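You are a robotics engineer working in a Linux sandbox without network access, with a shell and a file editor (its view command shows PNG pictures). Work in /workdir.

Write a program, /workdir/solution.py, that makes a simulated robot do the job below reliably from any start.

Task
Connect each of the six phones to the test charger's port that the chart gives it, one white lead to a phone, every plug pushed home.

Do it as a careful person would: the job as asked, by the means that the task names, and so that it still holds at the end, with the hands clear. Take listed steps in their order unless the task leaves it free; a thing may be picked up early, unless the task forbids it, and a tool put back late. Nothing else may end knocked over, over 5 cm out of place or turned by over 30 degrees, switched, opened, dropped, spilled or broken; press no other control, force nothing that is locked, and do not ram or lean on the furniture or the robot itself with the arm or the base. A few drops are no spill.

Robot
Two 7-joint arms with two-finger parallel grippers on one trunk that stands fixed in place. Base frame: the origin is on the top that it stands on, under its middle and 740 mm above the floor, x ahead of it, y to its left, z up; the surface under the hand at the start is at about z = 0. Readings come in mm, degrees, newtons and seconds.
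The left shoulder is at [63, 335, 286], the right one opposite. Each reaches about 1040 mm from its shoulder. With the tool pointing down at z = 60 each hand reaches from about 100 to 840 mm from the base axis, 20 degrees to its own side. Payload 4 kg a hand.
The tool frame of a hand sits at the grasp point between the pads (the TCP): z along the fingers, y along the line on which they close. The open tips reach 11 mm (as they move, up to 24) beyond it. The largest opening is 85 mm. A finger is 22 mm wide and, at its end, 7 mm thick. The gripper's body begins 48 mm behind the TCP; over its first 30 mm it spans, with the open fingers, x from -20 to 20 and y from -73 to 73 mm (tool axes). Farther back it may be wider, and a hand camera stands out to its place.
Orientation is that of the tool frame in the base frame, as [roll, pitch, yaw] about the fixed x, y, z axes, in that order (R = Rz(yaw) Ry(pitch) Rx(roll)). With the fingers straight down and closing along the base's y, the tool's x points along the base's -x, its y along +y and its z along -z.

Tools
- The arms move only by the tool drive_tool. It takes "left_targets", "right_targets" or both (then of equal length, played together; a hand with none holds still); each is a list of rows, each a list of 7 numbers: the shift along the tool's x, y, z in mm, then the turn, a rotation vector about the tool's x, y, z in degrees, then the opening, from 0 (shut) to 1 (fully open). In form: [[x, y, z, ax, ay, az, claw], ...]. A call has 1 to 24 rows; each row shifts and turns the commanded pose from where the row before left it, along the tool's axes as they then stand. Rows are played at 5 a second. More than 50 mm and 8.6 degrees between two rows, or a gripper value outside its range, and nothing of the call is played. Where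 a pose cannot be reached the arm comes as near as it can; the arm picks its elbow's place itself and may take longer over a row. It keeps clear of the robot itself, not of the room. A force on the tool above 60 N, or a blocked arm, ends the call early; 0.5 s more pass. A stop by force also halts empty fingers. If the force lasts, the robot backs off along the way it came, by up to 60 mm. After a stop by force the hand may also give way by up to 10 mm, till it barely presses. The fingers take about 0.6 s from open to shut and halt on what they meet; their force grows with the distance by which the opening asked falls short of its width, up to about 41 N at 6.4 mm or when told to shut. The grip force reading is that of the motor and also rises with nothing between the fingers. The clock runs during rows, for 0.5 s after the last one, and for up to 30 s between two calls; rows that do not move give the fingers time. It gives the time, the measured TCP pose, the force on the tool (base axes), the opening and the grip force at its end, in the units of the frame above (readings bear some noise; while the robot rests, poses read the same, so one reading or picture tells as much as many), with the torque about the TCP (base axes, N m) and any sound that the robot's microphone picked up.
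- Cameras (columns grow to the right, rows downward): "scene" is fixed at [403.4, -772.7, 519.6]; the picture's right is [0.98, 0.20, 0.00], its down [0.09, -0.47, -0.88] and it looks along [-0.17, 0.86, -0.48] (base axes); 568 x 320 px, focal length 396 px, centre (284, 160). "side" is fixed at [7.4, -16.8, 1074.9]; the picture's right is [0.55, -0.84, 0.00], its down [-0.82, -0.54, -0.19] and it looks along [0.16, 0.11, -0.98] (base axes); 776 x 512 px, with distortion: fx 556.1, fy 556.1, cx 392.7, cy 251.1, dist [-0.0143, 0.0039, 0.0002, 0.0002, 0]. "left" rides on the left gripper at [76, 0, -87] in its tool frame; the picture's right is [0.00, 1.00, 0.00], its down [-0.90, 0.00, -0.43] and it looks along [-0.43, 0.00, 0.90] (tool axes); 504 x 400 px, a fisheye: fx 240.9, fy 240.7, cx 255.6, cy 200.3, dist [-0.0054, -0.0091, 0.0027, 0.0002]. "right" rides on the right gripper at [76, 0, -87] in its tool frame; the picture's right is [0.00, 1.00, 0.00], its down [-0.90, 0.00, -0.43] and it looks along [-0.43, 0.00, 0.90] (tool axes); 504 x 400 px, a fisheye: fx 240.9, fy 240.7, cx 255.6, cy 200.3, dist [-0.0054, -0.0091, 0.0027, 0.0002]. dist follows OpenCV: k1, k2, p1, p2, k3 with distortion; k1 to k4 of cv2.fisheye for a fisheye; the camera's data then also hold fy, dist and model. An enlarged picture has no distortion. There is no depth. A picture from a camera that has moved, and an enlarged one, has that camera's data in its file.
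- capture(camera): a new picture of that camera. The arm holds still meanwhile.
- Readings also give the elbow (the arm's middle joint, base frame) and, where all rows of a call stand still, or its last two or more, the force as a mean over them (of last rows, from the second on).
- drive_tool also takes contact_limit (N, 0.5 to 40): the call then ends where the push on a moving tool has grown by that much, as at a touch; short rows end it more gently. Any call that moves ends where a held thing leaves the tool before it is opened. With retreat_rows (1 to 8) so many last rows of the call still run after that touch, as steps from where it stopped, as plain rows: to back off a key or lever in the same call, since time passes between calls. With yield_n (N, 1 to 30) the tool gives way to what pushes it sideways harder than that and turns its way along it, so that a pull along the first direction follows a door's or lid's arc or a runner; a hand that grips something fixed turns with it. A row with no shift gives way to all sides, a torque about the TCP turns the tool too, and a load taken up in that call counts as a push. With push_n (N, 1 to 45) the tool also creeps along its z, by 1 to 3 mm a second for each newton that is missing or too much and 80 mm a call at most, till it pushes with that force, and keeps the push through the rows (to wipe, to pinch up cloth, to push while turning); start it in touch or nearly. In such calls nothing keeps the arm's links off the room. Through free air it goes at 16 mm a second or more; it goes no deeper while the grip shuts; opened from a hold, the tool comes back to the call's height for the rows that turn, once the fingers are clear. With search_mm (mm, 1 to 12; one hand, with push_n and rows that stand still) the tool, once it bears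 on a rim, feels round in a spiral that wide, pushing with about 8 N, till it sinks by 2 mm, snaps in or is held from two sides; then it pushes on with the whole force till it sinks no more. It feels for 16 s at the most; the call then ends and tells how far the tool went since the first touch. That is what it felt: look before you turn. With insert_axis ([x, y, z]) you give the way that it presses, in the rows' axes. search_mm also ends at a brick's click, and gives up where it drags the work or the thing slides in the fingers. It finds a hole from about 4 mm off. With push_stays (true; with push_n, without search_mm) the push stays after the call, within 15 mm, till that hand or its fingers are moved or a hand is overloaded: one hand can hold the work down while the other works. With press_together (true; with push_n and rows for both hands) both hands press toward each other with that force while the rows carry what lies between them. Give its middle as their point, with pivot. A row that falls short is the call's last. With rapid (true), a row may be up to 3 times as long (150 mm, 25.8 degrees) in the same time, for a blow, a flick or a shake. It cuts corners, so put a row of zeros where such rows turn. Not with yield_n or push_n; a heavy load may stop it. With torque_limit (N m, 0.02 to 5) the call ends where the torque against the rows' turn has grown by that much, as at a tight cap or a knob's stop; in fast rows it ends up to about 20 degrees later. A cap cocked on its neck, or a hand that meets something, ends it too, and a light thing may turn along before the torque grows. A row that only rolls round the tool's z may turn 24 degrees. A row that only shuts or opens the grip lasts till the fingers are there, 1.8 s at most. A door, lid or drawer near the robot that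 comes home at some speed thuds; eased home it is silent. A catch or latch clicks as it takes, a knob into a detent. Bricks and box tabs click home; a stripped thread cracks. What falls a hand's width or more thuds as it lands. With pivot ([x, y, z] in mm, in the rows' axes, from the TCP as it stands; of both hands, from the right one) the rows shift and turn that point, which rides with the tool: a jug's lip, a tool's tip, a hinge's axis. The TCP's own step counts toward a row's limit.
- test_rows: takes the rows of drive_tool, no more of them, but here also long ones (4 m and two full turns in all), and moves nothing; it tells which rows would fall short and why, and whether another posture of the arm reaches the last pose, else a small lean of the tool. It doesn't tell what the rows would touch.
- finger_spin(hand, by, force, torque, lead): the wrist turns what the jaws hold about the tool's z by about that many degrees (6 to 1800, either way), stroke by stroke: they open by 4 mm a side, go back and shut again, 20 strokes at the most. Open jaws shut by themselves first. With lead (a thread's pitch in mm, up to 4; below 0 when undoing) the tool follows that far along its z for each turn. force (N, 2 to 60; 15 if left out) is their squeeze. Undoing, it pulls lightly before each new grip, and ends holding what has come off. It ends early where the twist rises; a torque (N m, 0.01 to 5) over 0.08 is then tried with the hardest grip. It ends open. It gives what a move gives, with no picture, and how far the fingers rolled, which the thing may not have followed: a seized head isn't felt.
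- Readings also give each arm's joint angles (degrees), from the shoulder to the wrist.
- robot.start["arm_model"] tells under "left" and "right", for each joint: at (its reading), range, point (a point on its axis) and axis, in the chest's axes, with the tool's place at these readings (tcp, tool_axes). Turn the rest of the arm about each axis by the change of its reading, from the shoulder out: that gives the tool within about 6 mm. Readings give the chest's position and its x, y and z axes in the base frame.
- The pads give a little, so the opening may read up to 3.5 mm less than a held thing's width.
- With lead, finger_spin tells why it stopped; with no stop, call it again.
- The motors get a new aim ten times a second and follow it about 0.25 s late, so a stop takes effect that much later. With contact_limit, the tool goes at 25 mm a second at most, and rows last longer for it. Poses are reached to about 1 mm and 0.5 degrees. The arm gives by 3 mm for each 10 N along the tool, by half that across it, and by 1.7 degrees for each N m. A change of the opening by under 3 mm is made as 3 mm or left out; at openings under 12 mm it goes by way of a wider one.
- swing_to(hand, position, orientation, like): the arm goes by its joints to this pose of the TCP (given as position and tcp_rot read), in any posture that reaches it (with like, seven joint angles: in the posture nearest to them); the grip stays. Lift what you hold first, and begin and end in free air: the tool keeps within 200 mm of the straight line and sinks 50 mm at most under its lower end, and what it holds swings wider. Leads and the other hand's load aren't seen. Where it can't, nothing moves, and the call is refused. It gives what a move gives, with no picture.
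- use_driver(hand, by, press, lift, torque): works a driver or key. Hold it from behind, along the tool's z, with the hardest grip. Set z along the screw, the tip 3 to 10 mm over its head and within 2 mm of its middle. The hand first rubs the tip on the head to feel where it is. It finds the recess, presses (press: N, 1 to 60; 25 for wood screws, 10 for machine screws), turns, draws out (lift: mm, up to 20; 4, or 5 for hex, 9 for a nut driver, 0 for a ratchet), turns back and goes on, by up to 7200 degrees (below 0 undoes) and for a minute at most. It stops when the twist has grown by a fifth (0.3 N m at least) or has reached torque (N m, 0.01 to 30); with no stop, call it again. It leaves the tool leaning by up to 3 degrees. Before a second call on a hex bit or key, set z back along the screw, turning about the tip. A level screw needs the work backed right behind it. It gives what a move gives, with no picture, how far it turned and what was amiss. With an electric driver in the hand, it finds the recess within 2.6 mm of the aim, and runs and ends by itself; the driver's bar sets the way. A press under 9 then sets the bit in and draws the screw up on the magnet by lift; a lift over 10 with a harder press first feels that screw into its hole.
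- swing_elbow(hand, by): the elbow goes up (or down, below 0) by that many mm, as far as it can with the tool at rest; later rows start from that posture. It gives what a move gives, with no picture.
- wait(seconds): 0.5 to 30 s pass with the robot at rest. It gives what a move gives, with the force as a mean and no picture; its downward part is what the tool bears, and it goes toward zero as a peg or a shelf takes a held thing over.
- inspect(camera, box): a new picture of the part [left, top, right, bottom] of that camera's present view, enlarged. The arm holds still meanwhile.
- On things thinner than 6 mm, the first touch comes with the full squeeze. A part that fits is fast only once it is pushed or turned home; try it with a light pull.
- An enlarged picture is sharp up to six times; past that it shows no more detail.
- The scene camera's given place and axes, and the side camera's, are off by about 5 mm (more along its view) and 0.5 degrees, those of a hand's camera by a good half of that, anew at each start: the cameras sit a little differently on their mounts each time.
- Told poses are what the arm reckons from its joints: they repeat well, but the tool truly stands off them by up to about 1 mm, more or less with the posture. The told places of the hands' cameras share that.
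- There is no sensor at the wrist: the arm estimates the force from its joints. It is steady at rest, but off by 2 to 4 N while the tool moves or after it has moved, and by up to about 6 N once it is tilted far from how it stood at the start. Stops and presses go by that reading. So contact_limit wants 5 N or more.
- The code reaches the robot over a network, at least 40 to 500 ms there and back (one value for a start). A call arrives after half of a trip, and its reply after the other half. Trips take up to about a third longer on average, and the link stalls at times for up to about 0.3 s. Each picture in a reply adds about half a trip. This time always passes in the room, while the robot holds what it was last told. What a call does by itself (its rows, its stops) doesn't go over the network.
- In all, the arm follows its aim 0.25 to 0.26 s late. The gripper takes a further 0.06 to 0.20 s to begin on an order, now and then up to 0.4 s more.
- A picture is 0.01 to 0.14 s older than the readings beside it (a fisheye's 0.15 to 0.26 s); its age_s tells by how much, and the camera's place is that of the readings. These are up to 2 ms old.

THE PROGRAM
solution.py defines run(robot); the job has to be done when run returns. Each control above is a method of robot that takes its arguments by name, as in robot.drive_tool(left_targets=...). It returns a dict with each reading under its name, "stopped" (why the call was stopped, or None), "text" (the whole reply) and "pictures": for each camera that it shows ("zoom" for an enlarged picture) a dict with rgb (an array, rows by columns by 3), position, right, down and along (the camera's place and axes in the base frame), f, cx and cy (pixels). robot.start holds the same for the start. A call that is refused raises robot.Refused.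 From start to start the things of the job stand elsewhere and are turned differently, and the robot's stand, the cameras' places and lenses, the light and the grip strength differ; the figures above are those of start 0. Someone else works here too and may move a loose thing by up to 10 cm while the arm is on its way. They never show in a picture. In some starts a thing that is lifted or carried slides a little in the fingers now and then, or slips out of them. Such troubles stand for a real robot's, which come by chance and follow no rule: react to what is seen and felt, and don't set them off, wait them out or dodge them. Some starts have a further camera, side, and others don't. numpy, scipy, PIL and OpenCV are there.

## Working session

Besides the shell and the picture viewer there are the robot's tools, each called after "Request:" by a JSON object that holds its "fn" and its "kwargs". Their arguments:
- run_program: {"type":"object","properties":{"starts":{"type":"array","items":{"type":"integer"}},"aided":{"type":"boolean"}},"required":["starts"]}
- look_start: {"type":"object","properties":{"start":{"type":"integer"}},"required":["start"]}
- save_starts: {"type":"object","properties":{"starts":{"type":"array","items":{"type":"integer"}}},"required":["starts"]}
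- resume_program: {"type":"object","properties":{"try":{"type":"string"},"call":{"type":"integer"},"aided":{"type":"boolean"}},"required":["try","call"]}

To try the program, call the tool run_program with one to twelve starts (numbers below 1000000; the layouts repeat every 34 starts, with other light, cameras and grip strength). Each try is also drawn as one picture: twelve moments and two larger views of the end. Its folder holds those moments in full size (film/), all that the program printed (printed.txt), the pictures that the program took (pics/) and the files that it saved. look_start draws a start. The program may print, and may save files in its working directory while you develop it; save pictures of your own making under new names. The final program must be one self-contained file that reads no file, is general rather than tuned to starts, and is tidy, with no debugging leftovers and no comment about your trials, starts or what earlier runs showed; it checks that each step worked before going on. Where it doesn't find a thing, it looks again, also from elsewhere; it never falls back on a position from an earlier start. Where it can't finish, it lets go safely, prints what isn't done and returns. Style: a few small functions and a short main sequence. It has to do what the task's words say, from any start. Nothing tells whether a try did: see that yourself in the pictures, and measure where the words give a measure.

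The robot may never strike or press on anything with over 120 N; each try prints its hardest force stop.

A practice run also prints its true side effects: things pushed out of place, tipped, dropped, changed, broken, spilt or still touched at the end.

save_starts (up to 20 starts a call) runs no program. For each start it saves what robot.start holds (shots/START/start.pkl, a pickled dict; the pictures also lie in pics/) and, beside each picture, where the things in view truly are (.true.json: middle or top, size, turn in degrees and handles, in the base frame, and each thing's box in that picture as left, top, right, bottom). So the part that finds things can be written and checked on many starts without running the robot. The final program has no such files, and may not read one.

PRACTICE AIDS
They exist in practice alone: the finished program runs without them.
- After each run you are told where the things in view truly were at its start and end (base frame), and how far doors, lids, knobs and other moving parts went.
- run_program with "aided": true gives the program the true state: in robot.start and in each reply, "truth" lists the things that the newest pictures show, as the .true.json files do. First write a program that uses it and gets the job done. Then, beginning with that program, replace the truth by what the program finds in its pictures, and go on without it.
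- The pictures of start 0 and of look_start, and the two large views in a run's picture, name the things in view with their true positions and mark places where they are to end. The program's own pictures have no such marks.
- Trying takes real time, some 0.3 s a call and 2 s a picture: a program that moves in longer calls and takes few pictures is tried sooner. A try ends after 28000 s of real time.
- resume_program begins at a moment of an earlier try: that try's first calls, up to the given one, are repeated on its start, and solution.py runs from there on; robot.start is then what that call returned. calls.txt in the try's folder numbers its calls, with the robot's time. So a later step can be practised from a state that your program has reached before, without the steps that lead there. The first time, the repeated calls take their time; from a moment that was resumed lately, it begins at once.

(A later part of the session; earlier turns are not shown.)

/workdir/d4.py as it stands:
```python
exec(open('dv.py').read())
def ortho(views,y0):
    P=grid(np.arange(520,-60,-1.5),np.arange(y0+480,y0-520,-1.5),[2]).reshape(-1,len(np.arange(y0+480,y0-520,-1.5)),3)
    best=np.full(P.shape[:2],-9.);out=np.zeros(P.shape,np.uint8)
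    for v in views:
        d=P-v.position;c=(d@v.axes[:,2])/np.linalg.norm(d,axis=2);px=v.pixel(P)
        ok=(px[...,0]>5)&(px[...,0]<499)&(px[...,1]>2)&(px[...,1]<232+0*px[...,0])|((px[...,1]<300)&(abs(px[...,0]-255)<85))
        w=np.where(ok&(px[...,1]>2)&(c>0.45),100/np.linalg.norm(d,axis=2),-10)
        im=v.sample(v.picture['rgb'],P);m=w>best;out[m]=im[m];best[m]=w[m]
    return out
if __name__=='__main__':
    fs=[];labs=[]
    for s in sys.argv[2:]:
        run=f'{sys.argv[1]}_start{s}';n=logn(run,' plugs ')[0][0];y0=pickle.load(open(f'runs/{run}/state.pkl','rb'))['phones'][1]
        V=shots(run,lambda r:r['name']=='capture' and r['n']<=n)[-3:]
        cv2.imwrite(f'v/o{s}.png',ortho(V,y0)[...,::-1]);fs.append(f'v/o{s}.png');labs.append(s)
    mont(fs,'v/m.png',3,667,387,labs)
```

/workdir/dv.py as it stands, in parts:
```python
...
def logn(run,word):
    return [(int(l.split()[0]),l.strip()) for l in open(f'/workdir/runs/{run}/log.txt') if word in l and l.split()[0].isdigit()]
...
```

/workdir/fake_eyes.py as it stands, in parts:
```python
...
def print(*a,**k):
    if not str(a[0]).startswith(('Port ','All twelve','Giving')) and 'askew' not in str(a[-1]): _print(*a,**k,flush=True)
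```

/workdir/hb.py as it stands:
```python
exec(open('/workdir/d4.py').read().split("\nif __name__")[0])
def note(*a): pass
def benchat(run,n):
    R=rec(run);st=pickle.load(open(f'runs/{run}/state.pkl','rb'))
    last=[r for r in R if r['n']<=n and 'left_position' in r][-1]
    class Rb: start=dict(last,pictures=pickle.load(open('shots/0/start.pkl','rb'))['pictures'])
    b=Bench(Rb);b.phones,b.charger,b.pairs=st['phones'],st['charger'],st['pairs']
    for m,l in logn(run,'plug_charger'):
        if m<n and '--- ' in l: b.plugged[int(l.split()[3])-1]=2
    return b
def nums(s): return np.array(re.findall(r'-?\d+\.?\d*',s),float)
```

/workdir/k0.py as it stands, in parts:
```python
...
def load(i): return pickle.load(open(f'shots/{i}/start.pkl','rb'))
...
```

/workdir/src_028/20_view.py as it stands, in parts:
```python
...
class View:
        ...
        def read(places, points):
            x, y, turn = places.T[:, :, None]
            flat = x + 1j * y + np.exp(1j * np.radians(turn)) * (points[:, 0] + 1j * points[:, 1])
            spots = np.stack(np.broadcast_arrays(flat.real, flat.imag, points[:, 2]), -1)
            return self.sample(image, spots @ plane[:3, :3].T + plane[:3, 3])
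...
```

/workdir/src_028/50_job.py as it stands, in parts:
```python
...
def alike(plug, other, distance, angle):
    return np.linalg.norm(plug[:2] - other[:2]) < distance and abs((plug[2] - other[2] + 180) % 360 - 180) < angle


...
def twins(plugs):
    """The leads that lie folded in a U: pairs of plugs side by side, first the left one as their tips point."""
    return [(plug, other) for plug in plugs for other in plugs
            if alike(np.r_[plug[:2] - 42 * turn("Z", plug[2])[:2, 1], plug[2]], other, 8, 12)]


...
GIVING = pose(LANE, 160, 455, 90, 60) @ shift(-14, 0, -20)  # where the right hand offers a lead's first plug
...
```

Request:
{"fn": "run_program", "kwargs": {"starts": [35,38,40,42,43,48,49,50,52,54,55,57]}}

```text
start 35: the program ran to its end; ended at 1319 s after 591 calls; force stops 0; side effects: none; picture: runs/028_start35/film.png
truly, at the start (base frame, mm): white charging lead middle [167.0, 331.0, 2.0]; charging lead plug middle [169.0, 221.0, 4.0], turned 12.0 degrees; charging lead plug middle [210.0, 229.0, 4.0], turned 12.0 degrees; white charging lead middle [255.0, 413.0, 2.0]; charging lead plug middle [278.0, 306.0, 4.0], turned 23.0 degrees; charging lead plug middle [316.0, 322.0, 4.0], turned 23.0 degrees; white charging lead middle [420.0, 436.0, 2.0]; charging lead plug middle [384.0, 332.0, 4.0], turned -8.0 degrees; charging lead plug middle [425.0, 326.0, 4.0], turned -8.0 degrees; white charging lead middle [193.0, -71.0, 4.0]; charging lead plug middle [155.0, 35.0, 4.0], turned 1.0 degrees; charging lead plug middle [197.0, 36.0, 4.0], turned 1.0 degrees; white charging lead middle [223.0, -151.0, 2.0]; charging lead plug middle [157.0, -62.0, 4.0], turned 26.0 degrees; charging lead plug middle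 [195.0, -44.0, 4.0], turned 26.0 degrees; white charging lead middle [385.0, -245.0, 2.0]
truly, at the end (base frame, mm): white charging lead middle [402.0, 160.0, 107.0]; charging lead plug middle [371.0, 86.0, 51.0], turned -100.0 degrees; charging lead plug middle [464.0, 135.0, 159.0], turned 88.0 degrees; white charging lead middle [450.0, 196.0, 159.0]; charging lead plug middle [467.0, 295.0, 159.0], turned 93.0 degrees; charging lead plug middle [386.0, 169.0, 51.0], turned -100.0 degrees; white charging lead middle [444.0, 151.0, 131.0]; charging lead plug middle [468.0, 214.0, 160.0], turned 93.0 degrees; charging lead plug middle [394.0, 212.0, 52.0], turned -101.0 degrees; white charging lead middle [432.0, -3.0, 126.0]; charging lead plug middle [466.0, -105.0, 159.0], turned -92.0 degrees; charging lead plug middle [365.0, 45.0, 51.0], turned 80.0 degrees; white charging lead middle [424.0, 47.0, 132.0]; charging lead plug middle [467.0, -25.0, 159.0], turned -93.0 degrees; charging lead plug middle [357.0, 4.0, 51.0], turned 80.0 degrees; white charging lead middle [429.0, 39.0, 101.0]

start 38: the program ran to its end; ended at 1215 s after 546 calls; force stops 0; side effects: none; picture: runs/028_start38/film.png
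truly, at the start (base frame, mm): white charging lead middle [145.0, 407.0, 2.0]; charging lead plug middle [162.0, 298.0, 4.0], turned 20.0 degrees; charging lead plug middle [201.0, 312.0, 4.0], turned 20.0 degrees; white charging lead middle [263.0, 359.0, 2.0]; charging lead plug middle [245.0, 250.0, 4.0], turned 2.0 degrees; charging lead plug middle [287.0, 252.0, 4.0], turned 2.0 degrees; white charging lead middle [417.0, 382.0, 2.0]; charging lead plug middle [383.0, 279.0, 4.0], turned -11.0 degrees; charging lead plug middle [424.0, 271.0, 4.0], turned -11.0 degrees; white charging lead middle [164.0, -148.0, 2.0]; charging lead plug middle [178.0, -39.0, 4.0], turned -18.0 degrees; charging lead plug middle [218.0, -52.0, 4.0], turned -18.0 degrees; white charging lead middle [257.0, -146.0, 2.0]; charging lead plug middle [263.0, -35.0, 4.0], turned -14.0 degrees; charging lead plug middle [304.0, -46.0, 4.0], turned -14.0 degrees; white charging lead middle [427.0, -209.0, 2.0]
truly, at the end (base frame, mm): white charging lead middle [397.0, 158.0, 124.0]; charging lead plug middle [372.0, 75.0, 52.0], turned -89.0 degrees; charging lead plug middle [467.0, 135.0, 159.0], turned 87.0 degrees; white charging lead middle [443.0, 198.0, 159.0]; charging lead plug middle [467.0, 295.0, 159.0], turned 92.0 degrees; charging lead plug middle [373.0, 159.0, 51.0], turned -91.0 degrees; white charging lead middle [437.0, 155.0, 122.0]; charging lead plug middle [467.0, 215.0, 159.0], turned 93.0 degrees; charging lead plug middle [373.0, 201.0, 51.0], turned -91.0 degrees; white charging lead middle [438.0, -19.0, 113.0]; charging lead plug middle [467.0, -105.0, 159.0], turned -91.0 degrees; charging lead plug middle [372.0, 32.0, 51.0], turned 89.0 degrees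; white charging lead middle [428.0, 42.0, 126.0]; charging lead plug middle [467.0, -25.0, 159.0], turned -92.0 degrees; charging lead plug middle [371.0, -10.0, 52.0], turned 89.0 degrees; white charging lead middle [417.0, 115.0, 122.0]

start 40: the program ran to its end; ended at 946 s after 362 calls; force stops 0; side effects: none; picture: runs/028_start40/film.png
truly, at the start (base frame, mm): white charging lead middle [105.0, 197.0, 2.0]; charging lead plug middle [135.0, 91.0, 4.0], turned 27.0 degrees; charging lead plug middle [172.0, 110.0, 4.0], turned 27.0 degrees; white charging lead middle [250.0, 272.0, 2.0]; charging lead plug middle [209.0, 170.0, 4.0], turned -11.0 degrees; charging lead plug middle [251.0, 162.0, 4.0], turned -11.0 degrees; white charging lead middle [339.0, 347.0, 2.0]; charging lead plug middle [365.0, 240.0, 4.0], turned 25.0 degrees; charging lead plug middle [403.0, 257.0, 4.0], turned 25.0 degrees; white charging lead middle [208.0, -231.0, 2.0]; charging lead plug middle [156.0, -134.0, 4.0], turned 17.0 degrees; charging lead plug middle [197.0, -121.0, 4.0], turned 17.0 degrees; white charging lead middle [296.0, -250.0, 2.0]; charging lead plug middle [286.0, -140.0, 4.0], turned -5.0 degrees; charging lead plug middle [327.0, -144.0, 4.0], turned -5.0 degrees; white charging lead middle [387.0, -248.0, 2.0]
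truly, at the end (base frame, mm): white charging lead middle [105.0, 197.0, 2.0]; charging lead plug middle [135.0, 91.0, 4.0], turned 27.0 degrees; charging lead plug middle [172.0, 110.0, 4.0], turned 27.0 degrees; white charging lead middle [366.0, 157.0, 93.0]; charging lead plug middle [244.0, 88.0, 12.0], turned -96.0 degrees; charging lead plug middle [467.0, 165.0, 159.0], turned 88.0 degrees; white charging lead middle [280.0, 242.0, 12.0]; charging lead plug middle [349.0, 147.0, 42.0], turned 50.0 degrees; charging lead plug middle [399.0, 247.0, 4.0], turned 74.0 degrees; white charging lead middle [208.0, -231.0, 2.0]; charging lead plug middle [156.0, -134.0, 4.0], turned 17.0 degrees; charging lead plug middle [197.0, -121.0, 4.0], turned 17.0 degrees; white charging lead middle [296.0, -250.0, 2.0]; charging lead plug middle [286.0, -140.0, 4.0], turned -5.0 degrees; charging lead plug middle [327.0, -144.0, 4.0], turned -5.0 degrees; white charging lead middle [387.0, -248.0, 2.0]

start 42: the program ran to its end; ended at 1407 s after 554 calls; force stops 0; side effects: none; picture: runs/028_start42/film.png
truly, at the start (base frame, mm): white charging lead middle [162.0, 283.0, 2.0]; charging lead plug middle [131.0, 178.0, 4.0], turned -5.0 degrees; charging lead plug middle [173.0, 174.0, 4.0], turned -5.0 degrees; white charging lead middle [219.0, 175.0, 2.0]; charging lead plug middle [210.0, 65.0, 4.0], turned 7.0 degrees; charging lead plug middle [252.0, 70.0, 4.0], turned 7.0 degrees; white charging lead middle [368.0, 322.0, 2.0]; charging lead plug middle [372.0, 212.0, 4.0], turned 13.0 degrees; charging lead plug middle [413.0, 222.0, 4.0], turned 13.0 degrees; white charging lead middle [172.0, -221.0, 2.0]; charging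 lead plug middle [192.0, -112.0, 4.0], turned -22.0 degrees; charging lead plug middle [231.0, -128.0, 4.0], turned -22.0 degrees; white charging lead middle [251.0, -297.0, 2.0]; charging lead plug middle [259.0, -187.0, 4.0], turned -15.0 degrees; charging lead plug middle [300.0, -198.0, 4.0], turned -15.0 degrees; white charging lead middle [375.0, -328.0, 2.0]
truly, at the end (base frame, mm): white charging lead middle [413.0, 97.0, 177.0]; charging lead plug middle [467.0, 195.0, 159.0], turned 93.0 degrees; charging lead plug middle [365.0, 68.0, 51.0], turned -96.0 degrees; white charging lead middle [432.0, -47.0, 144.0]; charging lead plug middle [469.0, 35.0, 159.0], turned 93.0 degrees; charging lead plug middle [360.0, -16.0, 51.0], turned -94.0 degrees; white charging lead middle [428.0, 56.0, 125.0]; charging lead plug middle [467.0, 115.0, 159.0], turned 93.0 degrees; charging lead plug middle [367.0, 110.0, 51.0], turned -96.0 degrees; white charging lead middle [422.0, -53.0, 138.0]; charging lead plug middle [467.0, -125.0, 159.0], turned -93.0 degrees; charging lead plug middle [356.0, -100.0, 51.0], turned 86.0 degrees; white charging lead middle [390.0, -163.0, 116.0]; charging lead plug middle [358.0, -58.0, 51.0], turned 86.0 degrees; charging lead plug middle [467.0, -205.0, 159.0], turned -89.0 degrees; white charging lead middle [425.0, 40.0, 126.0]

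start 43: the program ran to its end; ended at 1388 s after 581 calls; force stops 0; side effects: none; picture: runs/028_start43/film.png
truly, at the start (base frame, mm): white charging lead middle [272.0, 159.0, 2.0]; charging lead plug middle [213.0, 81.0, 4.0], turned -25.0 degrees; charging lead plug middle [251.0, 63.0, 4.0], turned -25.0 degrees; white charging lead middle [257.0, 337.0, 2.0]; charging lead plug middle [267.0, 228.0, 4.0], turned 16.0 degrees; charging lead plug middle [307.0, 239.0, 4.0], turned 16.0 degrees; white charging lead middle [363.0, 278.0, 2.0]; charging lead plug middle [354.0, 168.0, 4.0], turned 7.0 degrees; charging lead plug middle [396.0, 173.0, 4.0], turned 7.0 degrees; white charging lead middle [132.0, -237.0, 4.0]; charging lead plug middle [80.0, -136.0, 4.0], turned 16.0 degrees; charging lead plug middle [124.0, -130.0, 4.0], turned 18.0 degrees; white charging lead middle [150.0, -183.0, 3.0]; charging lead plug middle [169.0, -75.0, 4.0], turned -23.0 degrees; charging lead plug middle [209.0, -89.0, 4.0], turned -17.0 degrees; white charging lead middle [398.0, -332.0, 2.0]
truly, at the end (base frame, mm): white charging lead middle [435.0, -45.0, 106.0]; charging lead plug middle [467.0, 35.0, 159.0], turned 93.0 degrees; charging lead plug middle [372.0, -29.0, 51.0], turned -79.0 degrees; white charging lead middle [380.0, 164.0, 122.0]; charging lead plug middle [353.0, 53.0, 51.0], turned -76.0 degrees; charging lead plug middle [467.0, 195.0, 159.0], turned 89.0 degrees; white charging lead middle [403.0, 163.0, 124.0]; charging lead plug middle [344.0, 94.0, 51.0], turned -77.0 degrees; charging lead plug middle [467.0, 115.0, 159.0], turned 87.0 degrees; white charging lead middle [432.0, -57.0, 125.0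]; charging lead plug middle [467.0, -125.0, 159.0], turned -91.0 degrees; charging lead plug middle [390.0, -112.0, 51.0], turned 103.0 degrees; white charging lead middle [397.0, -168.0, 117.0]; charging lead plug middle [381.0, -70.0, 51.0], turned 102.0 degrees; charging lead plug middle [467.0, -205.0, 159.0], turned -89.0 degrees; white charging lead middle [429.0, 41.0, 145.0]

start 48: the program ran to its end; ended at 1458 s after 574 calls; force stops 0; side effects: none; picture: runs/028_start48/film.png
truly, at the start (base frame, mm): white charging lead middle [207.0, 226.0, 4.0]; charging lead plug middle [135.0, 144.0, 4.0], turned -28.0 degrees; charging lead plug middle [172.0, 124.0, 4.0], turned -28.0 degrees; white charging lead middle [220.0, 322.0, 2.0]; charging lead plug middle [180.0, 219.0, 4.0], turned -10.0 degrees; charging lead plug middle [222.0, 212.0, 4.0], turned -10.0 degrees; white charging lead middle [322.0, 361.0, 2.0]; charging lead plug middle [354.0, 256.0, 4.0], turned 27.0 degrees; charging lead plug middle [391.0, 275.0, 4.0], turned 27.0 degrees; white charging lead middle [231.0, -184.0, 3.0]; charging lead plug middle [175.0, -91.0, 4.0], turned 13.0 degrees; charging lead plug middle [214.0, -74.0, 4.0], turned 19.0 degrees; white charging lead middle [255.0, -195.0, 4.0]; charging lead plug middle [261.0, -85.0, 4.0], turned -13.0 degrees; charging lead plug middle [301.0, -95.0, 4.0], turned -15.0 degrees; white charging lead middle [327.0, -243.0, 2.0]
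truly, at the end (base frame, mm): white charging lead middle [416.0, 124.0, 115.0]; charging lead plug middle [378.0, 45.0, 51.0], turned -83.0 degrees; charging lead plug middle [467.0, 85.0, 159.0], turned 87.0 degrees; white charging lead middle [392.0, 231.0, 117.0]; charging lead plug middle [370.0, 129.0, 51.0], turned -82.0 degrees; charging lead plug middle [467.0, 245.0, 159.0], turned 90.0 degrees; white charging lead middle [424.0, 227.0, 128.0]; charging lead plug middle [366.0, 171.0, 51.0], turned -84.0 degrees; charging lead plug middle [467.0, 165.0, 159.0], turned 87.0 degrees; white charging lead middle [433.0, -45.0, 142.0]; charging lead plug middle [467.0, -155.0, 159.0], turned -92.0 degrees; charging lead plug middle [382.0, 3.0, 51.0], turned 96.0 degrees; white charging lead middle [426.0, -109.0, 116.0]; charging lead plug middle [386.0, -39.0, 51.0], turned 95.0 degrees; charging lead plug middle [467.0, -75.0, 159.0], turned -88.0 degrees; white charging lead middle [428.0, 98.0, 134.0]

start 49: the program ran to its end; ended at 1304 s after 605 calls; force stops 0; side effects: none; picture: runs/028_start49/film.png
truly, at the start (base frame, mm): white charging lead middle [161.0, 222.0, 2.0]; charging lead plug middle [140.0, 114.0, 4.0], turned 0.0 degrees; charging lead plug middle [182.0, 114.0, 4.0], turned 0.0 degrees; white charging lead middle [242.0, 330.0, 2.0]; charging lead plug middle [228.0, 221.0, 4.0], turned 4.0 degrees; charging lead plug middle [270.0, 224.0, 4.0], turned 4.0 degrees; white charging lead middle [343.0, 339.0, 2.0]; charging lead plug middle [306.0, 235.0, 4.0], turned -9.0 degrees; charging lead plug middle [348.0, 229.0, 4.0], turned -9.0 degrees; white charging lead middle [144.0, -270.0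, 3.0]; charging lead plug middle [116.0, -160.0, 4.0], turned 8.0 degrees; charging lead plug middle [159.0, -163.0, 4.0], turned 7.0 degrees; white charging lead middle [191.0, -286.0, 3.0]; charging lead plug middle [193.0, -180.0, 4.0], turned -11.0 degrees; charging lead plug middle [235.0, -181.0, 4.0], turned -13.0 degrees; white charging lead middle [376.0, -286.0, 2.0]
truly, at the end (base frame, mm): white charging lead middle [346.0, 179.0, 115.0]; charging lead plug middle [326.0, 71.0, 51.0], turned -82.0 degrees; charging lead plug middle [417.0, 195.0, 159.0], turned 89.0 degrees; white charging lead middle [399.0, -43.0, 152.0]; charging lead plug middle [418.0, 35.0, 159.0], turned 93.0 degrees; charging lead plug middle [337.0, -13.0, 51.0], turned -83.0 degrees; white charging lead middle [375.0, 173.0, 122.0]; charging lead plug middle [321.0, 112.0, 51.0], turned -82.0 degrees; charging lead plug middle [417.0, 115.0, 159.0], turned 87.0 degrees; white charging lead middle [394.0, -123.0, 103.0]; charging lead plug middle [343.0, -55.0, 52.0], turned -83.0 degrees; charging lead plug middle [417.0, -205.0, 159.0], turned 90.0 degrees; white charging lead middle [386.0, -64.0, 98.0]; charging lead plug middle [417.0, -125.0, 159.0], turned -90.0 degrees; charging lead plug middle [348.0, -96.0, 51.0], turned 98.0 degrees; white charging lead middle [381.0, 44.0, 122.0]

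start 50: the program ran to its end; ended at 1676 s after 663 calls; force stops 0; side effects: none; picture: runs/028_start50/film.png
truly, at the start (base frame, mm): white charging lead middle [175.0, 221.0, 2.0]; charging lead plug middle [99.0, 143.0, 4.0], turned -33.0 degrees; charging lead plug middle [134.0, 120.0, 4.0], turned -33.0 degrees; white charging lead middle [292.0, 381.0, 2.0]; charging lead plug middle [269.0, 274.0, 4.0], turned -1.0 degrees; charging lead plug middle [311.0, 273.0, 4.0], turned -1.0 degrees; white charging lead middle [437.0, 367.0, 2.0]; charging lead plug middle [387.0, 275.0, 4.0], turned -29.0 degrees; charging lead plug middle [424.0, 255.0, 4.0], turned -28.0 degrees; white charging lead middle [147.0, -234.0, 2.0]; charging lead plug middle [120.0, -127.0, 4.0], turned 3.0 degrees; charging lead plug middle [162.0, -125.0, 4.0], turned 3.0 degrees; white charging lead middle [329.0, -169.0, 5.0]; charging lead plug middle [251.0, -94.0, 4.0], turned 36.0 degrees; charging lead plug middle [285.0, -70.0, 4.0], turned 36.0 degrees; white charging lead middle [329.0, -242.0, 2.0]
truly, at the end (base frame, mm): white charging lead middle [401.0, 111.0, 111.0]; charging lead plug middle [389.0, 40.0, 52.0], turned -83.0 degrees; charging lead plug middle [467.0, 85.0, 159.0], turned 88.0 degrees; white charging lead middle [447.0, 149.0, 160.0]; charging lead plug middle [467.0, 245.0, 159.0], turned 93.0 degrees; charging lead plug middle [379.0, 124.0, 51.0], turned -84.0 degrees; white charging lead middle [426.0, 112.0, 130.0]; charging lead plug middle [467.0, 165.0, 159.0], turned 93.0 degrees; charging lead plug middle [375.0, 165.0, 51.0], turned -86.0 degrees; white charging lead middle [438.0, 3.0, 128.0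]; charging lead plug middle [467.0, -75.0, 159.0], turned -91.0 degrees; charging lead plug middle [398.0, -43.0, 51.0], turned 97.0 degrees; white charging lead middle [445.0, -62.0, 108.0]; charging lead plug middle [394.0, -1.0, 51.0], turned -83.0 degrees; charging lead plug middle [467.0, -155.0, 159.0], turned 87.0 degrees; white charging lead middle [431.0, 93.0, 128.0]

start 52: the program ran to its end; ended at 1361 s after 574 calls; force stops 0; side effects: none; picture: runs/028_start52/film.png
truly, at the start (base frame, mm): white charging lead middle [-4.0, 191.0, 2.0]; charging lead plug middle [40.0, 90.0, 4.0], turned 35.0 degrees; charging lead plug middle [74.0, 114.0, 4.0], turned 35.0 degrees; white charging lead middle [214.0, 262.0, 2.0]; charging lead plug middle [198.0, 154.0, 4.0], turned 3.0 degrees; charging lead plug middle [239.0, 155.0, 4.0], turned 3.0 degrees; white charging lead middle [329.0, 341.0, 2.0]; charging lead plug middle [299.0, 236.0, 4.0], turned -5.0 degrees; charging lead plug middle [341.0, 232.0, 4.0], turned -5.0 degrees; white charging lead middle [119.0, -156.0, 2.0]; charging lead plug middle [149.0, -50.0, 4.0], turned -27.0 degrees; charging lead plug middle [186.0, -68.0, 4.0], turned -27.0 degrees; white charging lead middle [240.0, -269.0, 2.0]; charging lead plug middle [223.0, -160.0, 4.0], turned -2.0 degrees; charging lead plug middle [265.0, -162.0, 4.0], turned -2.0 degrees; white charging lead middle [343.0, -285.0, 2.0]
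truly, at the end (base frame, mm): white charging lead middle [343.0, 111.0, 125.0]; charging lead plug middle [310.0, 31.0, 52.0], turned -93.0 degrees; charging lead plug middle [417.0, 85.0, 159.0], turned 87.0 degrees; white charging lead middle [380.0, 143.0, 166.0]; charging lead plug middle [417.0, 245.0, 159.0], turned 93.0 degrees; charging lead plug middle [316.0, 116.0, 51.0], turned -95.0 degrees; white charging lead middle [376.0, 218.0, 120.0]; charging lead plug middle [318.0, 158.0, 51.0], turned -93.0 degrees; charging lead plug middle [417.0, 165.0, 159.0], turned 87.0 degrees; white charging lead middle [379.0, -56.0, 126.0]; charging lead plug middle [417.0, -155.0, 159.0], turned -92.0 degrees; charging lead plug middle [307.0, -10.0, 51.0], turned 86.0 degrees; white charging lead middle [362.0, -118.0, 123.0]; charging lead plug middle [304.0, -52.0, 51.0], turned 86.0 degrees; charging lead plug middle [419.0, -75.0, 159.0], turned -87.0 degrees; white charging lead middle [375.0, 89.0, 123.0]

start 54: the program ran to its end; ended at 1401 s after 575 calls; force stops 0; side effects: none; picture: runs/028_start54/film.png
truly, at the start (base frame, mm): white charging lead middle [27.0, 154.0, 2.0]; charging lead plug middle [78.0, 57.0, 4.0], turned 39.0 degrees; charging lead plug middle [111.0, 83.0, 4.0], turned 39.0 degrees; white charging lead middle [188.0, 261.0, 2.0]; charging lead plug middle [157.0, 155.0, 4.0], turned -5.0 degrees; charging lead plug middle [199.0, 151.0, 4.0], turned -5.0 degrees; white charging lead middle [426.0, 291.0, 2.0]; charging lead plug middle [367.0, 198.0, 4.0], turned -22.0 degrees; charging lead plug middle [406.0, 183.0, 4.0], turned -22.0 degrees; white charging lead middle [198.0, -203.0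, 3.0]; charging lead plug middle [194.0, -94.0, 4.0], turned -10.0 degrees; charging lead plug middle [235.0, -101.0, 4.0], turned -10.0 degrees; white charging lead middle [209.0, -303.0, 2.0]; charging lead plug middle [179.0, -197.0, 4.0], turned 5.0 degrees; charging lead plug middle [221.0, -194.0, 4.0], turned 5.0 degrees; white charging lead middle [348.0, -301.0, 2.0]
truly, at the end (base frame, mm): white charging lead middle [403.0, 55.0, 108.0]; charging lead plug middle [376.0, -22.0, 51.0], turned -98.0 degrees; charging lead plug middle [467.0, 35.0, 159.0], turned 89.0 degrees; white charging lead middle [407.0, 167.0, 109.0]; charging lead plug middle [388.0, 62.0, 51.0], turned -97.0 degrees; charging lead plug middle [467.0, 195.0, 159.0], turned 90.0 degrees; white charging lead middle [436.0, 47.0, 128.0]; charging lead plug middle [467.0, 115.0, 159.0], turned 93.0 degrees; charging lead plug middle [394.0, 104.0, 51.0], turned -100.0 degrees; white charging lead middle [426.0, -58.0, 118.0]; charging lead plug middle [467.0, -125.0, 159.0], turned -92.0 degrees; charging lead plug middle [363.0, -105.0, 51.0], turned 82.0 degrees; white charging lead middle [440.0, -120.0, 109.0]; charging lead plug middle [467.0, -205.0, 159.0], turned -90.0 degrees; charging lead plug middle [369.0, -63.0, 51.0], turned 81.0 degrees; white charging lead middle [430.0, 41.0, 135.0]

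start 55: the program ran to its end; ended at 1376 s after 607 calls; force stops 0; side effects: none; picture: runs/028_start55/film.png
truly, at the start (base frame, mm): white charging lead middle [89.0, 173.0, 2.0]; charging lead plug middle [119.0, 67.0, 4.0], turned 27.0 degrees; charging lead plug middle [157.0, 86.0, 4.0], turned 27.0 degrees; white charging lead middle [163.0, 206.0, 2.0]; charging lead plug middle [205.0, 104.0, 4.0], turned 33.0 degrees; charging lead plug middle [240.0, 127.0, 4.0], turned 33.0 degrees; white charging lead middle [401.0, 322.0, 2.0]; charging lead plug middle [373.0, 216.0, 4.0], turned -4.0 degrees; charging lead plug middle [415.0, 213.0, 4.0], turned -4.0 degrees; white charging lead middle [139.0, -199.0, 2.0]; charging lead plug middle [117.0, -91.0, 4.0], turned 1.0 degrees; charging lead plug middle [159.0, -91.0, 4.0], turned 1.0 degrees; white charging lead middle [281.0, -235.0, 2.0]; charging lead plug middle [234.0, -135.0, 4.0], turned 14.0 degrees; charging lead plug middle [275.0, -125.0, 4.0], turned 14.0 degrees; white charging lead middle [426.0, -317.0, 2.0]
truly, at the end (base frame, mm): white charging lead middle [382.0, 56.0, 122.0]; charging lead plug middle [364.0, -20.0, 51.0], turned -78.0 degrees; charging lead plug middle [467.0, 35.0, 159.0], turned 88.0 degrees; white charging lead middle [420.0, 95.0, 165.0]; charging lead plug middle [467.0, 195.0, 159.0], turned 93.0 degrees; charging lead plug middle [349.0, 64.0, 51.0], turned -81.0 degrees; white charging lead middle [421.0, 61.0, 117.0]; charging lead plug middle [467.0, 115.0, 159.0], turned 93.0 degrees; charging lead plug middle [341.0, 104.0, 51.0], turned -82.0 degrees; white charging lead middle [430.0, -96.0, 140.0]; charging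 lead plug middle [467.0, -205.0, 159.0], turned -91.0 degrees; charging lead plug middle [372.0, -61.0, 51.0], turned 102.0 degrees; white charging lead middle [430.0, -50.0, 138.0]; charging lead plug middle [467.0, -125.0, 159.0], turned -93.0 degrees; charging lead plug middle [380.0, -102.0, 51.0], turned 101.0 degrees; white charging lead middle [423.0, 39.0, 125.0]

start 57: the program ran to its end; ended at 1418 s after 560 calls; force stops 0; side effects: none; picture: runs/028_start57/film.png
truly, at the start (base frame, mm): white charging lead middle [221.0, 196.0, 4.0]; charging lead plug middle [166.0, 105.0, 4.0], turned -25.0 degrees; charging lead plug middle [204.0, 88.0, 4.0], turned -25.0 degrees; white charging lead middle [220.0, 286.0, 2.0]; charging lead plug middle [191.0, 180.0, 4.0], turned -4.0 degrees; charging lead plug middle [233.0, 177.0, 4.0], turned -4.0 degrees; white charging lead middle [321.0, 277.0, 2.0]; charging lead plug middle [327.0, 167.0, 4.0], turned 14.0 degrees; charging lead plug middle [367.0, 177.0, 4.0], turned 14.0 degrees; white charging lead middle [185.0, -176.0, 2.0]; charging lead plug middle [126.0, -82.0, 4.0], turned 21.0 degrees; charging lead plug middle [165.0, -67.0, 4.0], turned 21.0 degrees; white charging lead middle [267.0, -240.0, 2.0]; charging lead plug middle [221.0, -140.0, 4.0], turned 14.0 degrees; charging lead plug middle [262.0, -130.0, 4.0], turned 14.0 degrees; white charging lead middle [367.0, -336.0, 2.0]
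truly, at the end (base frame, mm): white charging lead middle [392.0, 162.0, 111.0]; charging lead plug middle [368.0, 47.0, 51.0], turned -97.0 degrees; charging lead plug middle [467.0, 195.0, 159.0], turned 90.0 degrees; white charging lead middle [391.0, 52.0, 122.0]; charging lead plug middle [354.0, -36.0, 51.0], turned -98.0 degrees; charging lead plug middle [467.0, 35.0, 159.0], turned 88.0 degrees; white charging lead middle [427.0, 159.0, 117.0]; charging lead plug middle [376.0, 90.0, 52.0], turned -98.0 degrees; charging lead plug middle [467.0, 115.0, 159.0], turned 87.0 degrees; white charging lead middle [424.0, -106.0, 134.0]; charging lead plug middle [467.0, -205.0, 159.0], turned -92.0 degrees; charging lead plug middle [347.0, -77.0, 51.0], turned 81.0 degrees; white charging lead middle [410.0, -176.0, 125.0]; charging lead plug middle [340.0, -119.0, 51.0], turned 80.0 degrees; charging lead plug middle [469.0, -125.0, 159.0], turned -87.0 degrees; white charging lead middle [429.0, 37.0, 143.0]
```

```bash
cd /workdir; cat > sm.sh <<'EOF'
for d in runs/$1_start*/; do s=${d#*start}; echo "== ${s%/}: $(grep -E "TROUBLE|pop|FINISHED|GIVING|caught|drag|Error" $d/log.txt | sed -E 's/^ *([0-9]+) +[0-9]+ /\1:/; s/TROUBLE //; s/the plug did not go home/nothome/; s/drag .*/drag/; s/FINISHED/FIN/; s/the plug sits askew in the fingers/askew/' | cut -c1-70 | head -${2:-14} | tr '\n' '|')"; done
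EOF
bash sm.sh 028; cut -c1-170 v/f.txt | grep -v -E "drag \(|^[0-9]+ \["; grep -c -E "^[0-9]+ \[" v/f.txt
```

```text
== 35: 105:caught [392.1 211.4 201.9] [1.7 1.30 -3.4]|105:1 plug_charger the cord has caught on the left hand|305:3 take_lead stopped in row 6 (right hand): the held thing left the|543:5 plug_phone nothome|591:FIN (2 2 2 2 2 2) 0|
== 38: 498:5 plug_phone nothome|546:FIN (2 2 2 2 2 2) 0|
== 40: 22:1 take_lead stopped in row 13 (right hand): the held thing left the|95:1 plug_charger askew|125:1 plug_charger the socket was not seen|136:1 plug_charger the socket was not seen|147:1 plug_charger the socket was not seen|177:1 plug_charger the socket was not seen|188:1 plug_charger the socket was not seen|199:1 plug_charger the socket was not seen|217:1 regain_second_plug the fingers did not get the plug|230:1 regain_second_plug the fingers did not get the plug|243:1 regain_second_plug the fingers did not get the plug|256:1 regain_second_plug the fingers did not get the plug|269:1 regain_second_plug the fingers did not get the plug|282:1 regain_second_plug the fingers did not get the plug|
== 42: 552:FIN (2 2 2 2 2 2) 0|
== 43: 23:1 take_lead stopped in row 7 (right hand): the held thing left the |579:FIN (2 2 2 2 2 2) 0|
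== 48: 364:3 plug_charger nothome|574:FIN (2 2 2 2 2 2) 0|
== 49: 446:6 plug_phone nothome|602:FIN (2 2 2 2 2 2) 0|
== 50: 481:5 take_lead it no longer lies there|510:5 take_lead it no longer lies there|544:drag|639:5 plug_charger nothome|663:FIN (2 2 2 2 2 2) 0|
== 52: 461:6 plug_charger nothome|573:FIN (2 2 2 2 2 2) 0|
== 54: 573:FIN (2 2 2 2 2 2) 0|
== 55: 366:3 plug_charger nothome|473:6 plug_charger nothome|491:6 plug_charger nothome|606:FIN (2 2 2 2 2 2) 0|
== 57: 511:5 plug_phone nothome|560:FIN (2 2 2 2 2 2) 0|
  0 take_lead/pick r rows room 1 (box10 ball21 at2) arm 294  [ 99. -54.  24.] [ 49.  41. -46. 137.  68.  30.  99.]
  0 take_lead/pick r rows room 1 (box10 ball21 at0) arm 295  [ 99. -54.  24.] [ 49.  41. -46. 137.  68.  30.  99.]
  1 plug_charger/plug_in/withdraw l rows room 177 (box8 ball21 at0) arm 310 LIMIT [393. 216. 290.] [ -5.   9. -29. 101.   4.  71. 166.]
  5 take_lead/pick/drag r rows room 30 (box8 ball21 at0) arm 9  [173. 176.  28.] [81. 59. -4. 66. 12. 73. 19.]
  5 take_lead/pick/drag r rows room 49 (box11 ball4 at0) arm 9  [173. 176.  28.] [81. 59. -4. 66. 12. 73. 19.]
  10 take_lead/pick l rows room 2 (box10 ball22 at2) arm 237  [130. -10.  24.] [  41.   50.  -56.  124. -115.  -45.   -7.]
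  10 take_lead/pick l rows room 2 (box10 ball22 at1) arm 237  [130. -10.  24.] [  41.   50.  -56.  124. -115.  -45.   -7.]
  11 take_lead/looks l swing room 10 (box1 ball13 at0) arm 575  [123. 514. 229.] [-13.  13.  72. 121. -11.  75.  -4.]
  12 survey l swing room 15 (box1 ball6 at0) arm 269  [520. 335. 520.] [ -7. -10.  -6.  93.  -2.  52.   2.]
34
```

```bash
cd /workdir; grep -v -E "^    |^$" runs/028_start40/log.txt | awk '$1<=232' | cut -c1-150 | grep -v -E "pushed|calibrate"; cat d3.py
```

```text
  6    17 survey [468.5 45.8 -0.75] 1.64 0.97 [367.2 45.8 8.6] 1.76
  6    17 None
  6    17 --- 1 take_lead
 14    56 plugs 3 ([366.0 241.0 -65.0] [404.0 258.0 -65.0] [252.0 163.0 258.0] [211.0 171.0 258.0] [174.0 110.0 -64.0] [137.0 92.0 -63.0] [286.0 -142.
 18    77 pick [366.0 240.9 -65.1] ([365.8 240.9 -65.6]) 0.94 (0 right 14 0 0 0) [0.00 -0.00 -0.00]
 21    82 closed right [13.3] [0.30 -0.60 0.50]
 22    86   ! drive_tool stopped in row 13 (right hand): the held thing left the tool; the commanded pose is now the measured one
 22    86 TROUBLE 1 take_lead stopped in row 13 (right hand): the held thing left the tool; the commanded pose is now the measured one
 25    91 --- 1 take_lead
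 35   129 plugs 3 ([398.0 245.0 -4.0] [252.0 163.0 259.0] [211.0 171.0 258.0] [174.0 110.0 -64.0] [137.0 92.0 -64.0] [286.0 -142.0 84.0] [197.0 -123.0
 39   148 pick [251.8 163.0 258.9] ([250.6 163.5 259.5]) 0.95 (0 right 14 0 0 0) [-0.00 -0.00 0.00]
 42   153 closed right [13.3] [-1.10 -1.00 0.50]
 43   158 --- 1 pass_first_plug
 48   171 held by right [12.7] [-1.6 0.43 0.04 -0.20 -0.33 0.00] 0.77
 51   177 closed left [13.3]
 53   180 --- 1 catch_second_plug
 62   211 hanging at [-1.14 0.57 -6.9 0.24 0.46 -7.2] 0.78
 64   216 closed right [7.5]
 65   217 --- 1 plug_phone
 68   220 socket [467.9 165.2 146.5] 2.34
 68   220 held 22.65 0.07 0.78 1.37
 70   224 held 23.40 -0.43 0.93 1.37
 73   227 close [0.05 -0.66 0.00] 2.58
 76   231 touch [-0.43 -0.48 -4.7]
 77   233   ! drive_tool  heard: snap
 80   242 --- 1 pass_second_plug
 83   251 held by right [7.5] [3.2 0.26 -0.11 -0.73 1.6 90.0] 0.68
 86   258 closed left [13.3]
 88   261 --- 1 plug_charger
 90   263 charger [366.0 46.7 8.1] 1.82
 92   265 socket [352.7 151.5 38.5] 0.38
 92   265 held 22.93 0.46 0.48 0.94
 94   268 held 29.70 -4.09 2.93 0.82
 95   269 TROUBLE 1 plug_charger the plug sits askew in the fingers
 96   271 --- 1 pass_back
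101   276 held by left [-7.6 0.91 -0.44 -0.75 -1.8 0.00] 0.37
103   281 closed right [7.5]
107   286 --- 1 pass_second_plug
110   288 held by right [7.5] [-0.58 0.90 -2.4 1.9 -0.02 90.0] 0.57
113   295 closed left [12.7]
115   298 --- 1 plug_charger
117   300 charger [366.9 47.0 8.2] 1.84
119   302 socket [352.1 152.1 38.5] 0.37
119   302 held 23.57 -1.47 1.22 0.81
121   305 held 27.04 -3.84 2.74 0.79
124   308 close [10.2 -13.1 0.00] 0.47
125   310 TROUBLE 1 plug_charger the socket was not seen
126   312 --- 1 plug_charger
128   313 charger [367.2 47.0 8.1] 1.81
130   315 socket [351.2 151.3 38.5] 0.34
130   315 held 27.04 -3.84 2.67 0.88
132   319 held 27.01 -3.84 2.70 0.88
135   322 close [10.7 -12.6 0.00] 0.42
136   324 TROUBLE 1 plug_charger the socket was not seen
137   326 --- 1 plug_charger
139   327 charger [367.1 47.6 8.1] 1.80
141   329 socket [351.9 152.0 38.5] 0.32
141   329 held 27.01 -3.79 2.48 0.88
143   333 held 27.09 -3.84 2.52 0.88
146   336 close [9.5 -12.6 0.00] 0.46
147   338 TROUBLE 1 plug_charger the socket was not seen
148   340 --- 1 pass_back
153   344 held by left [-7.9 0.31 -0.28 -1.5 0.08 0.00] 0.38
155   349 closed right [7.5]
159   354 --- 1 pass_second_plug
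162   356 held by right [7.5] [0.55 1.34 0.27 -1.7 0.21 90.0] 0.55
165   363 closed left [12.7]
167   366 --- 1 plug_charger
169   368 charger [366.2 48.6 8.4] 1.79
171   370 socket [350.5 157.3 38.5] 0.34
171   370 held 22.68 -4.18 -1.33 0.86
173   374 held 22.41 -3.98 -1.41 0.90
176   377 close [6.2 -18.6 0.00] 0.43
177   379 TROUBLE 1 plug_charger the socket was not seen
178   381 --- 1 plug_charger
180   382 charger [367.3 46.2 7.6] 1.76
182   384 socket [350.7 157.5 38.5] 0.31
182   384 held 22.41 -3.98 -1.41 0.94
184   388 held 22.61 -4.13 -1.33 0.94
187   391 close [5.5 -2.5 0.00] 0.44
188   393 TROUBLE 1 plug_charger the socket was not seen
189   395 --- 1 plug_charger
191   396 charger [367.5 45.9 7.3] 1.76
193   398 socket [351.0 157.5 38.5] 0.30
193   398 held 22.61 -4.12 -1.33 0.91
195   402 held 22.51 -4.06 -1.41 0.91
198   405 close [4.3 -2.8 0.00] 0.52
199   407 TROUBLE 1 plug_charger the socket was not seen
200   409 --- 1 put_down
205   426 --- 1 regain_second_plug
208   437 regain ([247.3 100.7 154.4])
212   455 pick [247.3 100.7 154.4] ([248.9 98.4 157.3]) 0.93 (0 left -12 180 0 0) [-0.00 0.00 0.00]
215   461 closed left [14.3] [-1.30 0.90 2.3]
217   464 TROUBLE 1 regain_second_plug the fingers did not get the plug
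218   466 --- 1 regain_second_plug
221   479 regain ([247.8 97.6 147.8])
225   496 pick [247.8 97.6 147.8] ([249.0 96.7 157.0]) 0.92 (0 left -12 180 0 0) [-0.00 0.00 0.00]
228   502 closed left [14.3] [-0.60 0.40 3.4]
230   505 TROUBLE 1 regain_second_plug the fingers did not get the plug
231   507 --- 1 regain_second_plug
exec(open('dv.py').read())
ims=[];labs=[]
for a in sys.argv[2:]:
    s,ns=a.split(':');run=sys.argv[1]+'_start'+s;ns=list(map(int,ns.split(',')))
    for v in shots(run,ns): ims.append(v.file);labs.append(f'{s}:{v.r["n"]} {v.cam}')
mont(ims,'v/m.png',3,560,440,labs)
```

```bash
cd /workdir && python3 d3.py 028 40:90,92,124,169,187,208 && tail -12 runs/028_start40/log.txt | cut -c1-150
```

```text
338   865 regain ([245.9 86.9 151.3])
342   883 pick [245.9 86.9 151.3] ([245.6 87.5 160.8]) 0.92 (0 left -12 180 0 0) [-0.00 0.00 0.00]
345   889 closed left [14.3] [0.60 -0.20 3.1]
347   892 TROUBLE 1 regain_second_plug the fingers did not get the plug
348   894 --- 1 regain_second_plug
351   908 regain ([243.7 89.7 167.3])
355   927 pick [243.7 89.7 167.3] ([245.2 86.6 163.6]) 0.93 (0 left -12 180 0 0) [-0.00 0.00 0.00]
358   932 closed left [14.3] [-1.20 -0.90 2.4]
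360   935 TROUBLE 1 regain_second_plug the fingers did not get the plug
361   937 GIVING UP too many steps failed
362   946 FINISHED (1 0 0 0 0 0) 0
362   946 END real 1306.11
```

View /workdir/v/m.png

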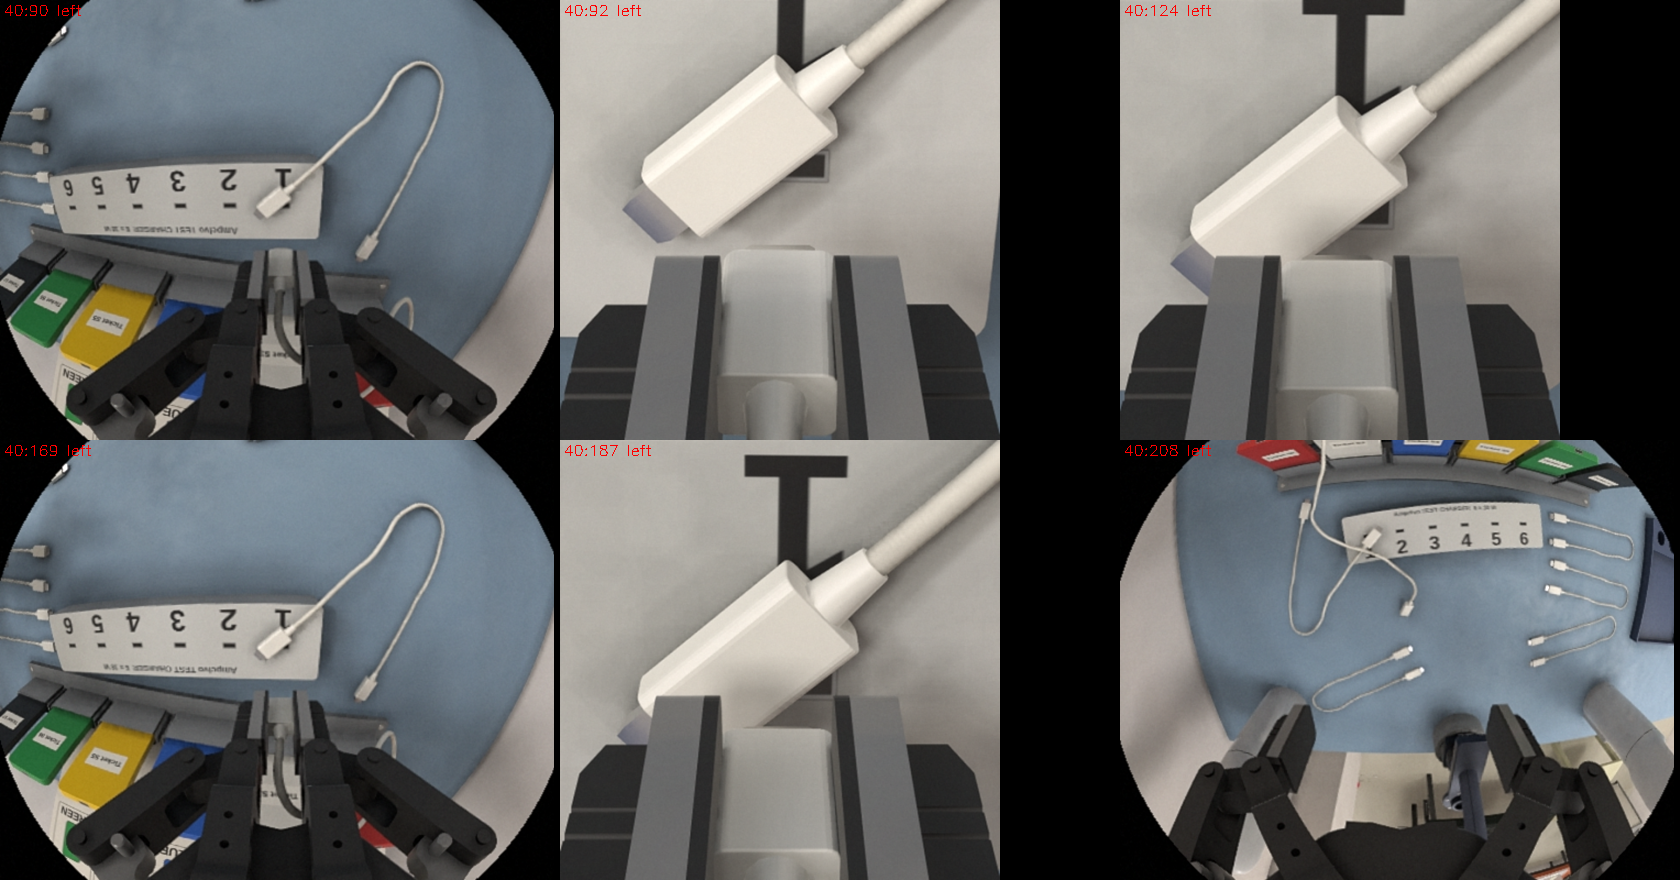

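```bash
cd /workdir && echo "first-look socket fit <=0.6:"; for d in runs/02[4678]_start*/; do awk -v d=$d '/--- /{st=$5} / socket \[/{n++; if($NF<=0.6){l=$1" "st" "$NF; getline; getline; getline; print d,l,"->",$3,$NF}}' $d/log.txt; done | grep -v 028_start40 | cut -c6-; echo; echo slips:; grep -H "held thing left" runs/02[4678]_start*/log.txt | grep TROUBLE | sed -E 's/runs.//; s/.log.txt: */ /; s/stopped in//; s/: the held.*//' ; grep -l regain runs/*/log.txt
cat > h2.py <<'EOF'
exec(open('hb.py').read())
import glob
for run in sorted(x.split('/')[1] for x in glob.glob('runs/02[68]_start*') if '.' not in x):
    ch=pickle.load(open(f'runs/{run}/state.pkl','rb'))['charger'];P=logn(run,' pick ');out=[];seen=[]
    for n,l in logn(run,' plugs '):
        pl=list(nums(l.split('(')[1]).reshape(-1,3));tw=[e for p in twins(pl) for e in p]
        for p in pl:
            if not any(p is e for e in tw) and not any(alike(p,s,10,20) for s in seen):
                seen.append(p);pk=[(m,x) for m,x in P if np.linalg.norm(nums(x.split('pick')[1].split(']')[0])[:2]-p[:2])<10]
                out.append(f'{n}:({p[0]-ch[0]:.0f},{p[1]-ch[1]:.0f})'+(f'@{pk[0][0]}' if pk else ''))
    print(run,*out[:12])
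EOF
python3 h2.py
```

```text
first-look socket fit <=0.6:
024_start22/ 501 plug_charger 0.59 -> close 0.43
026_start13/ 330 plug_phone 0.55 -> close 1.73
026_start31/ 335 plug_phone 0.10 -> close 0.32
026_start31/ 345 plug_phone 0.43 -> TROUBLE fingers

slips:
024_start23 426   877 TROUBLE 6 pass_back  row 3 (left hand)
026_start12 24    90 TROUBLE 1 take_lead  row 6 (right hand)
026_start27 23    92 TROUBLE 1 take_lead  row 5 (right hand)
026_start28 288   703 TROUBLE 3 take_lead  row 6 (right hand)
026_start29 24    78 TROUBLE 1 take_lead  row 4 (right hand)
028_start35 305   705 TROUBLE 3 take_lead  row 6 (right hand)
028_start40 22    86 TROUBLE 1 take_lead  row 13 (right hand)
028_start43 23    84 TROUBLE 1 take_lead  row 7 (right hand)
runs/024_start23/log.txt
runs/028_start40/log.txt
026_start12 216:(-99,84) 216:(-133,112)@220
026_start13 15:(-7,261) 15:(26,253) 297:(-149,-59)@388 297:(-159,-77) 624:(-117,47)@495
026_start19 16:(-179,-83) 16:(-138,-84)@405 16:(-219,-160) 16:(-180,-154) 191:(-69,61)@196 191:(-254,-89) 222:(5,-207)@621 222:(0,-225)@600 495:(-148,-108)@499 774:(-101,-121)@778 774:(-8,-156)
026_start22
026_start26 14:(-14,-220) 14:(11,-242) 120:(94,-51) 207:(-171,125)@211 207:(-199,144) 387:(-27,-171)@391 387:(9,-237) 491:(-213,-164)@495 491:(-238,-154)
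026_start27 209:(-222,139) 209:(-196,121)@213
026_start28 303:(-41,-186) 303:(0,-196)@307
026_start29 16:(-222,-124) 16:(-263,-153) 316:(142,-117) 412:(144,-73) 538:(-216,-105)@543 538:(-261,-148)
026_start30 15:(-8,231)@114 15:(-79,-223) 15:(-31,-237)@463 303:(130,-99) 546:(133,-54)
026_start31 16:(-146,-124) 16:(12,-222)@282 16:(42,-215) 278:(109,-62) 404:(-177,162) 404:(-148,112)@107
026_start32 390:(-163,-198) 390:(-140,-201)@485
026_start33 419:(-136,-144)@520 419:(-31,-168)@423 515:(-64,-108)
028_start35 208:(113,-61) 320:(-5,-249) 320:(22,-245)@324
028_start38 367:(121,-79)
028_start40 35:(31,199)
028_start42 377:(-101,-191) 377:(-74,-199)@470 466:(123,-112)
028_start43 500:(-115,-56) 500:(-126,-76)@504
028_start48 14:(-160,-138) 14:(-113,-144) 14:(-74,-162)@403 14:(-198,-158)@499 193:(-184,65)@197 193:(-206,111)
028_start49 15:(-177,-170) 15:(-220,-167) 504:(-189,-143)@509 504:(-203,-162)
028_start50 370:(100,-116) 475:(98,-90) 475:(-126,-321)@480 558:(-189,-4)@562 558:(-110,-102)
028_start52
028_start54 15:(-198,-196)@476
028_start55
028_start57 102:(-124,193)@196
```

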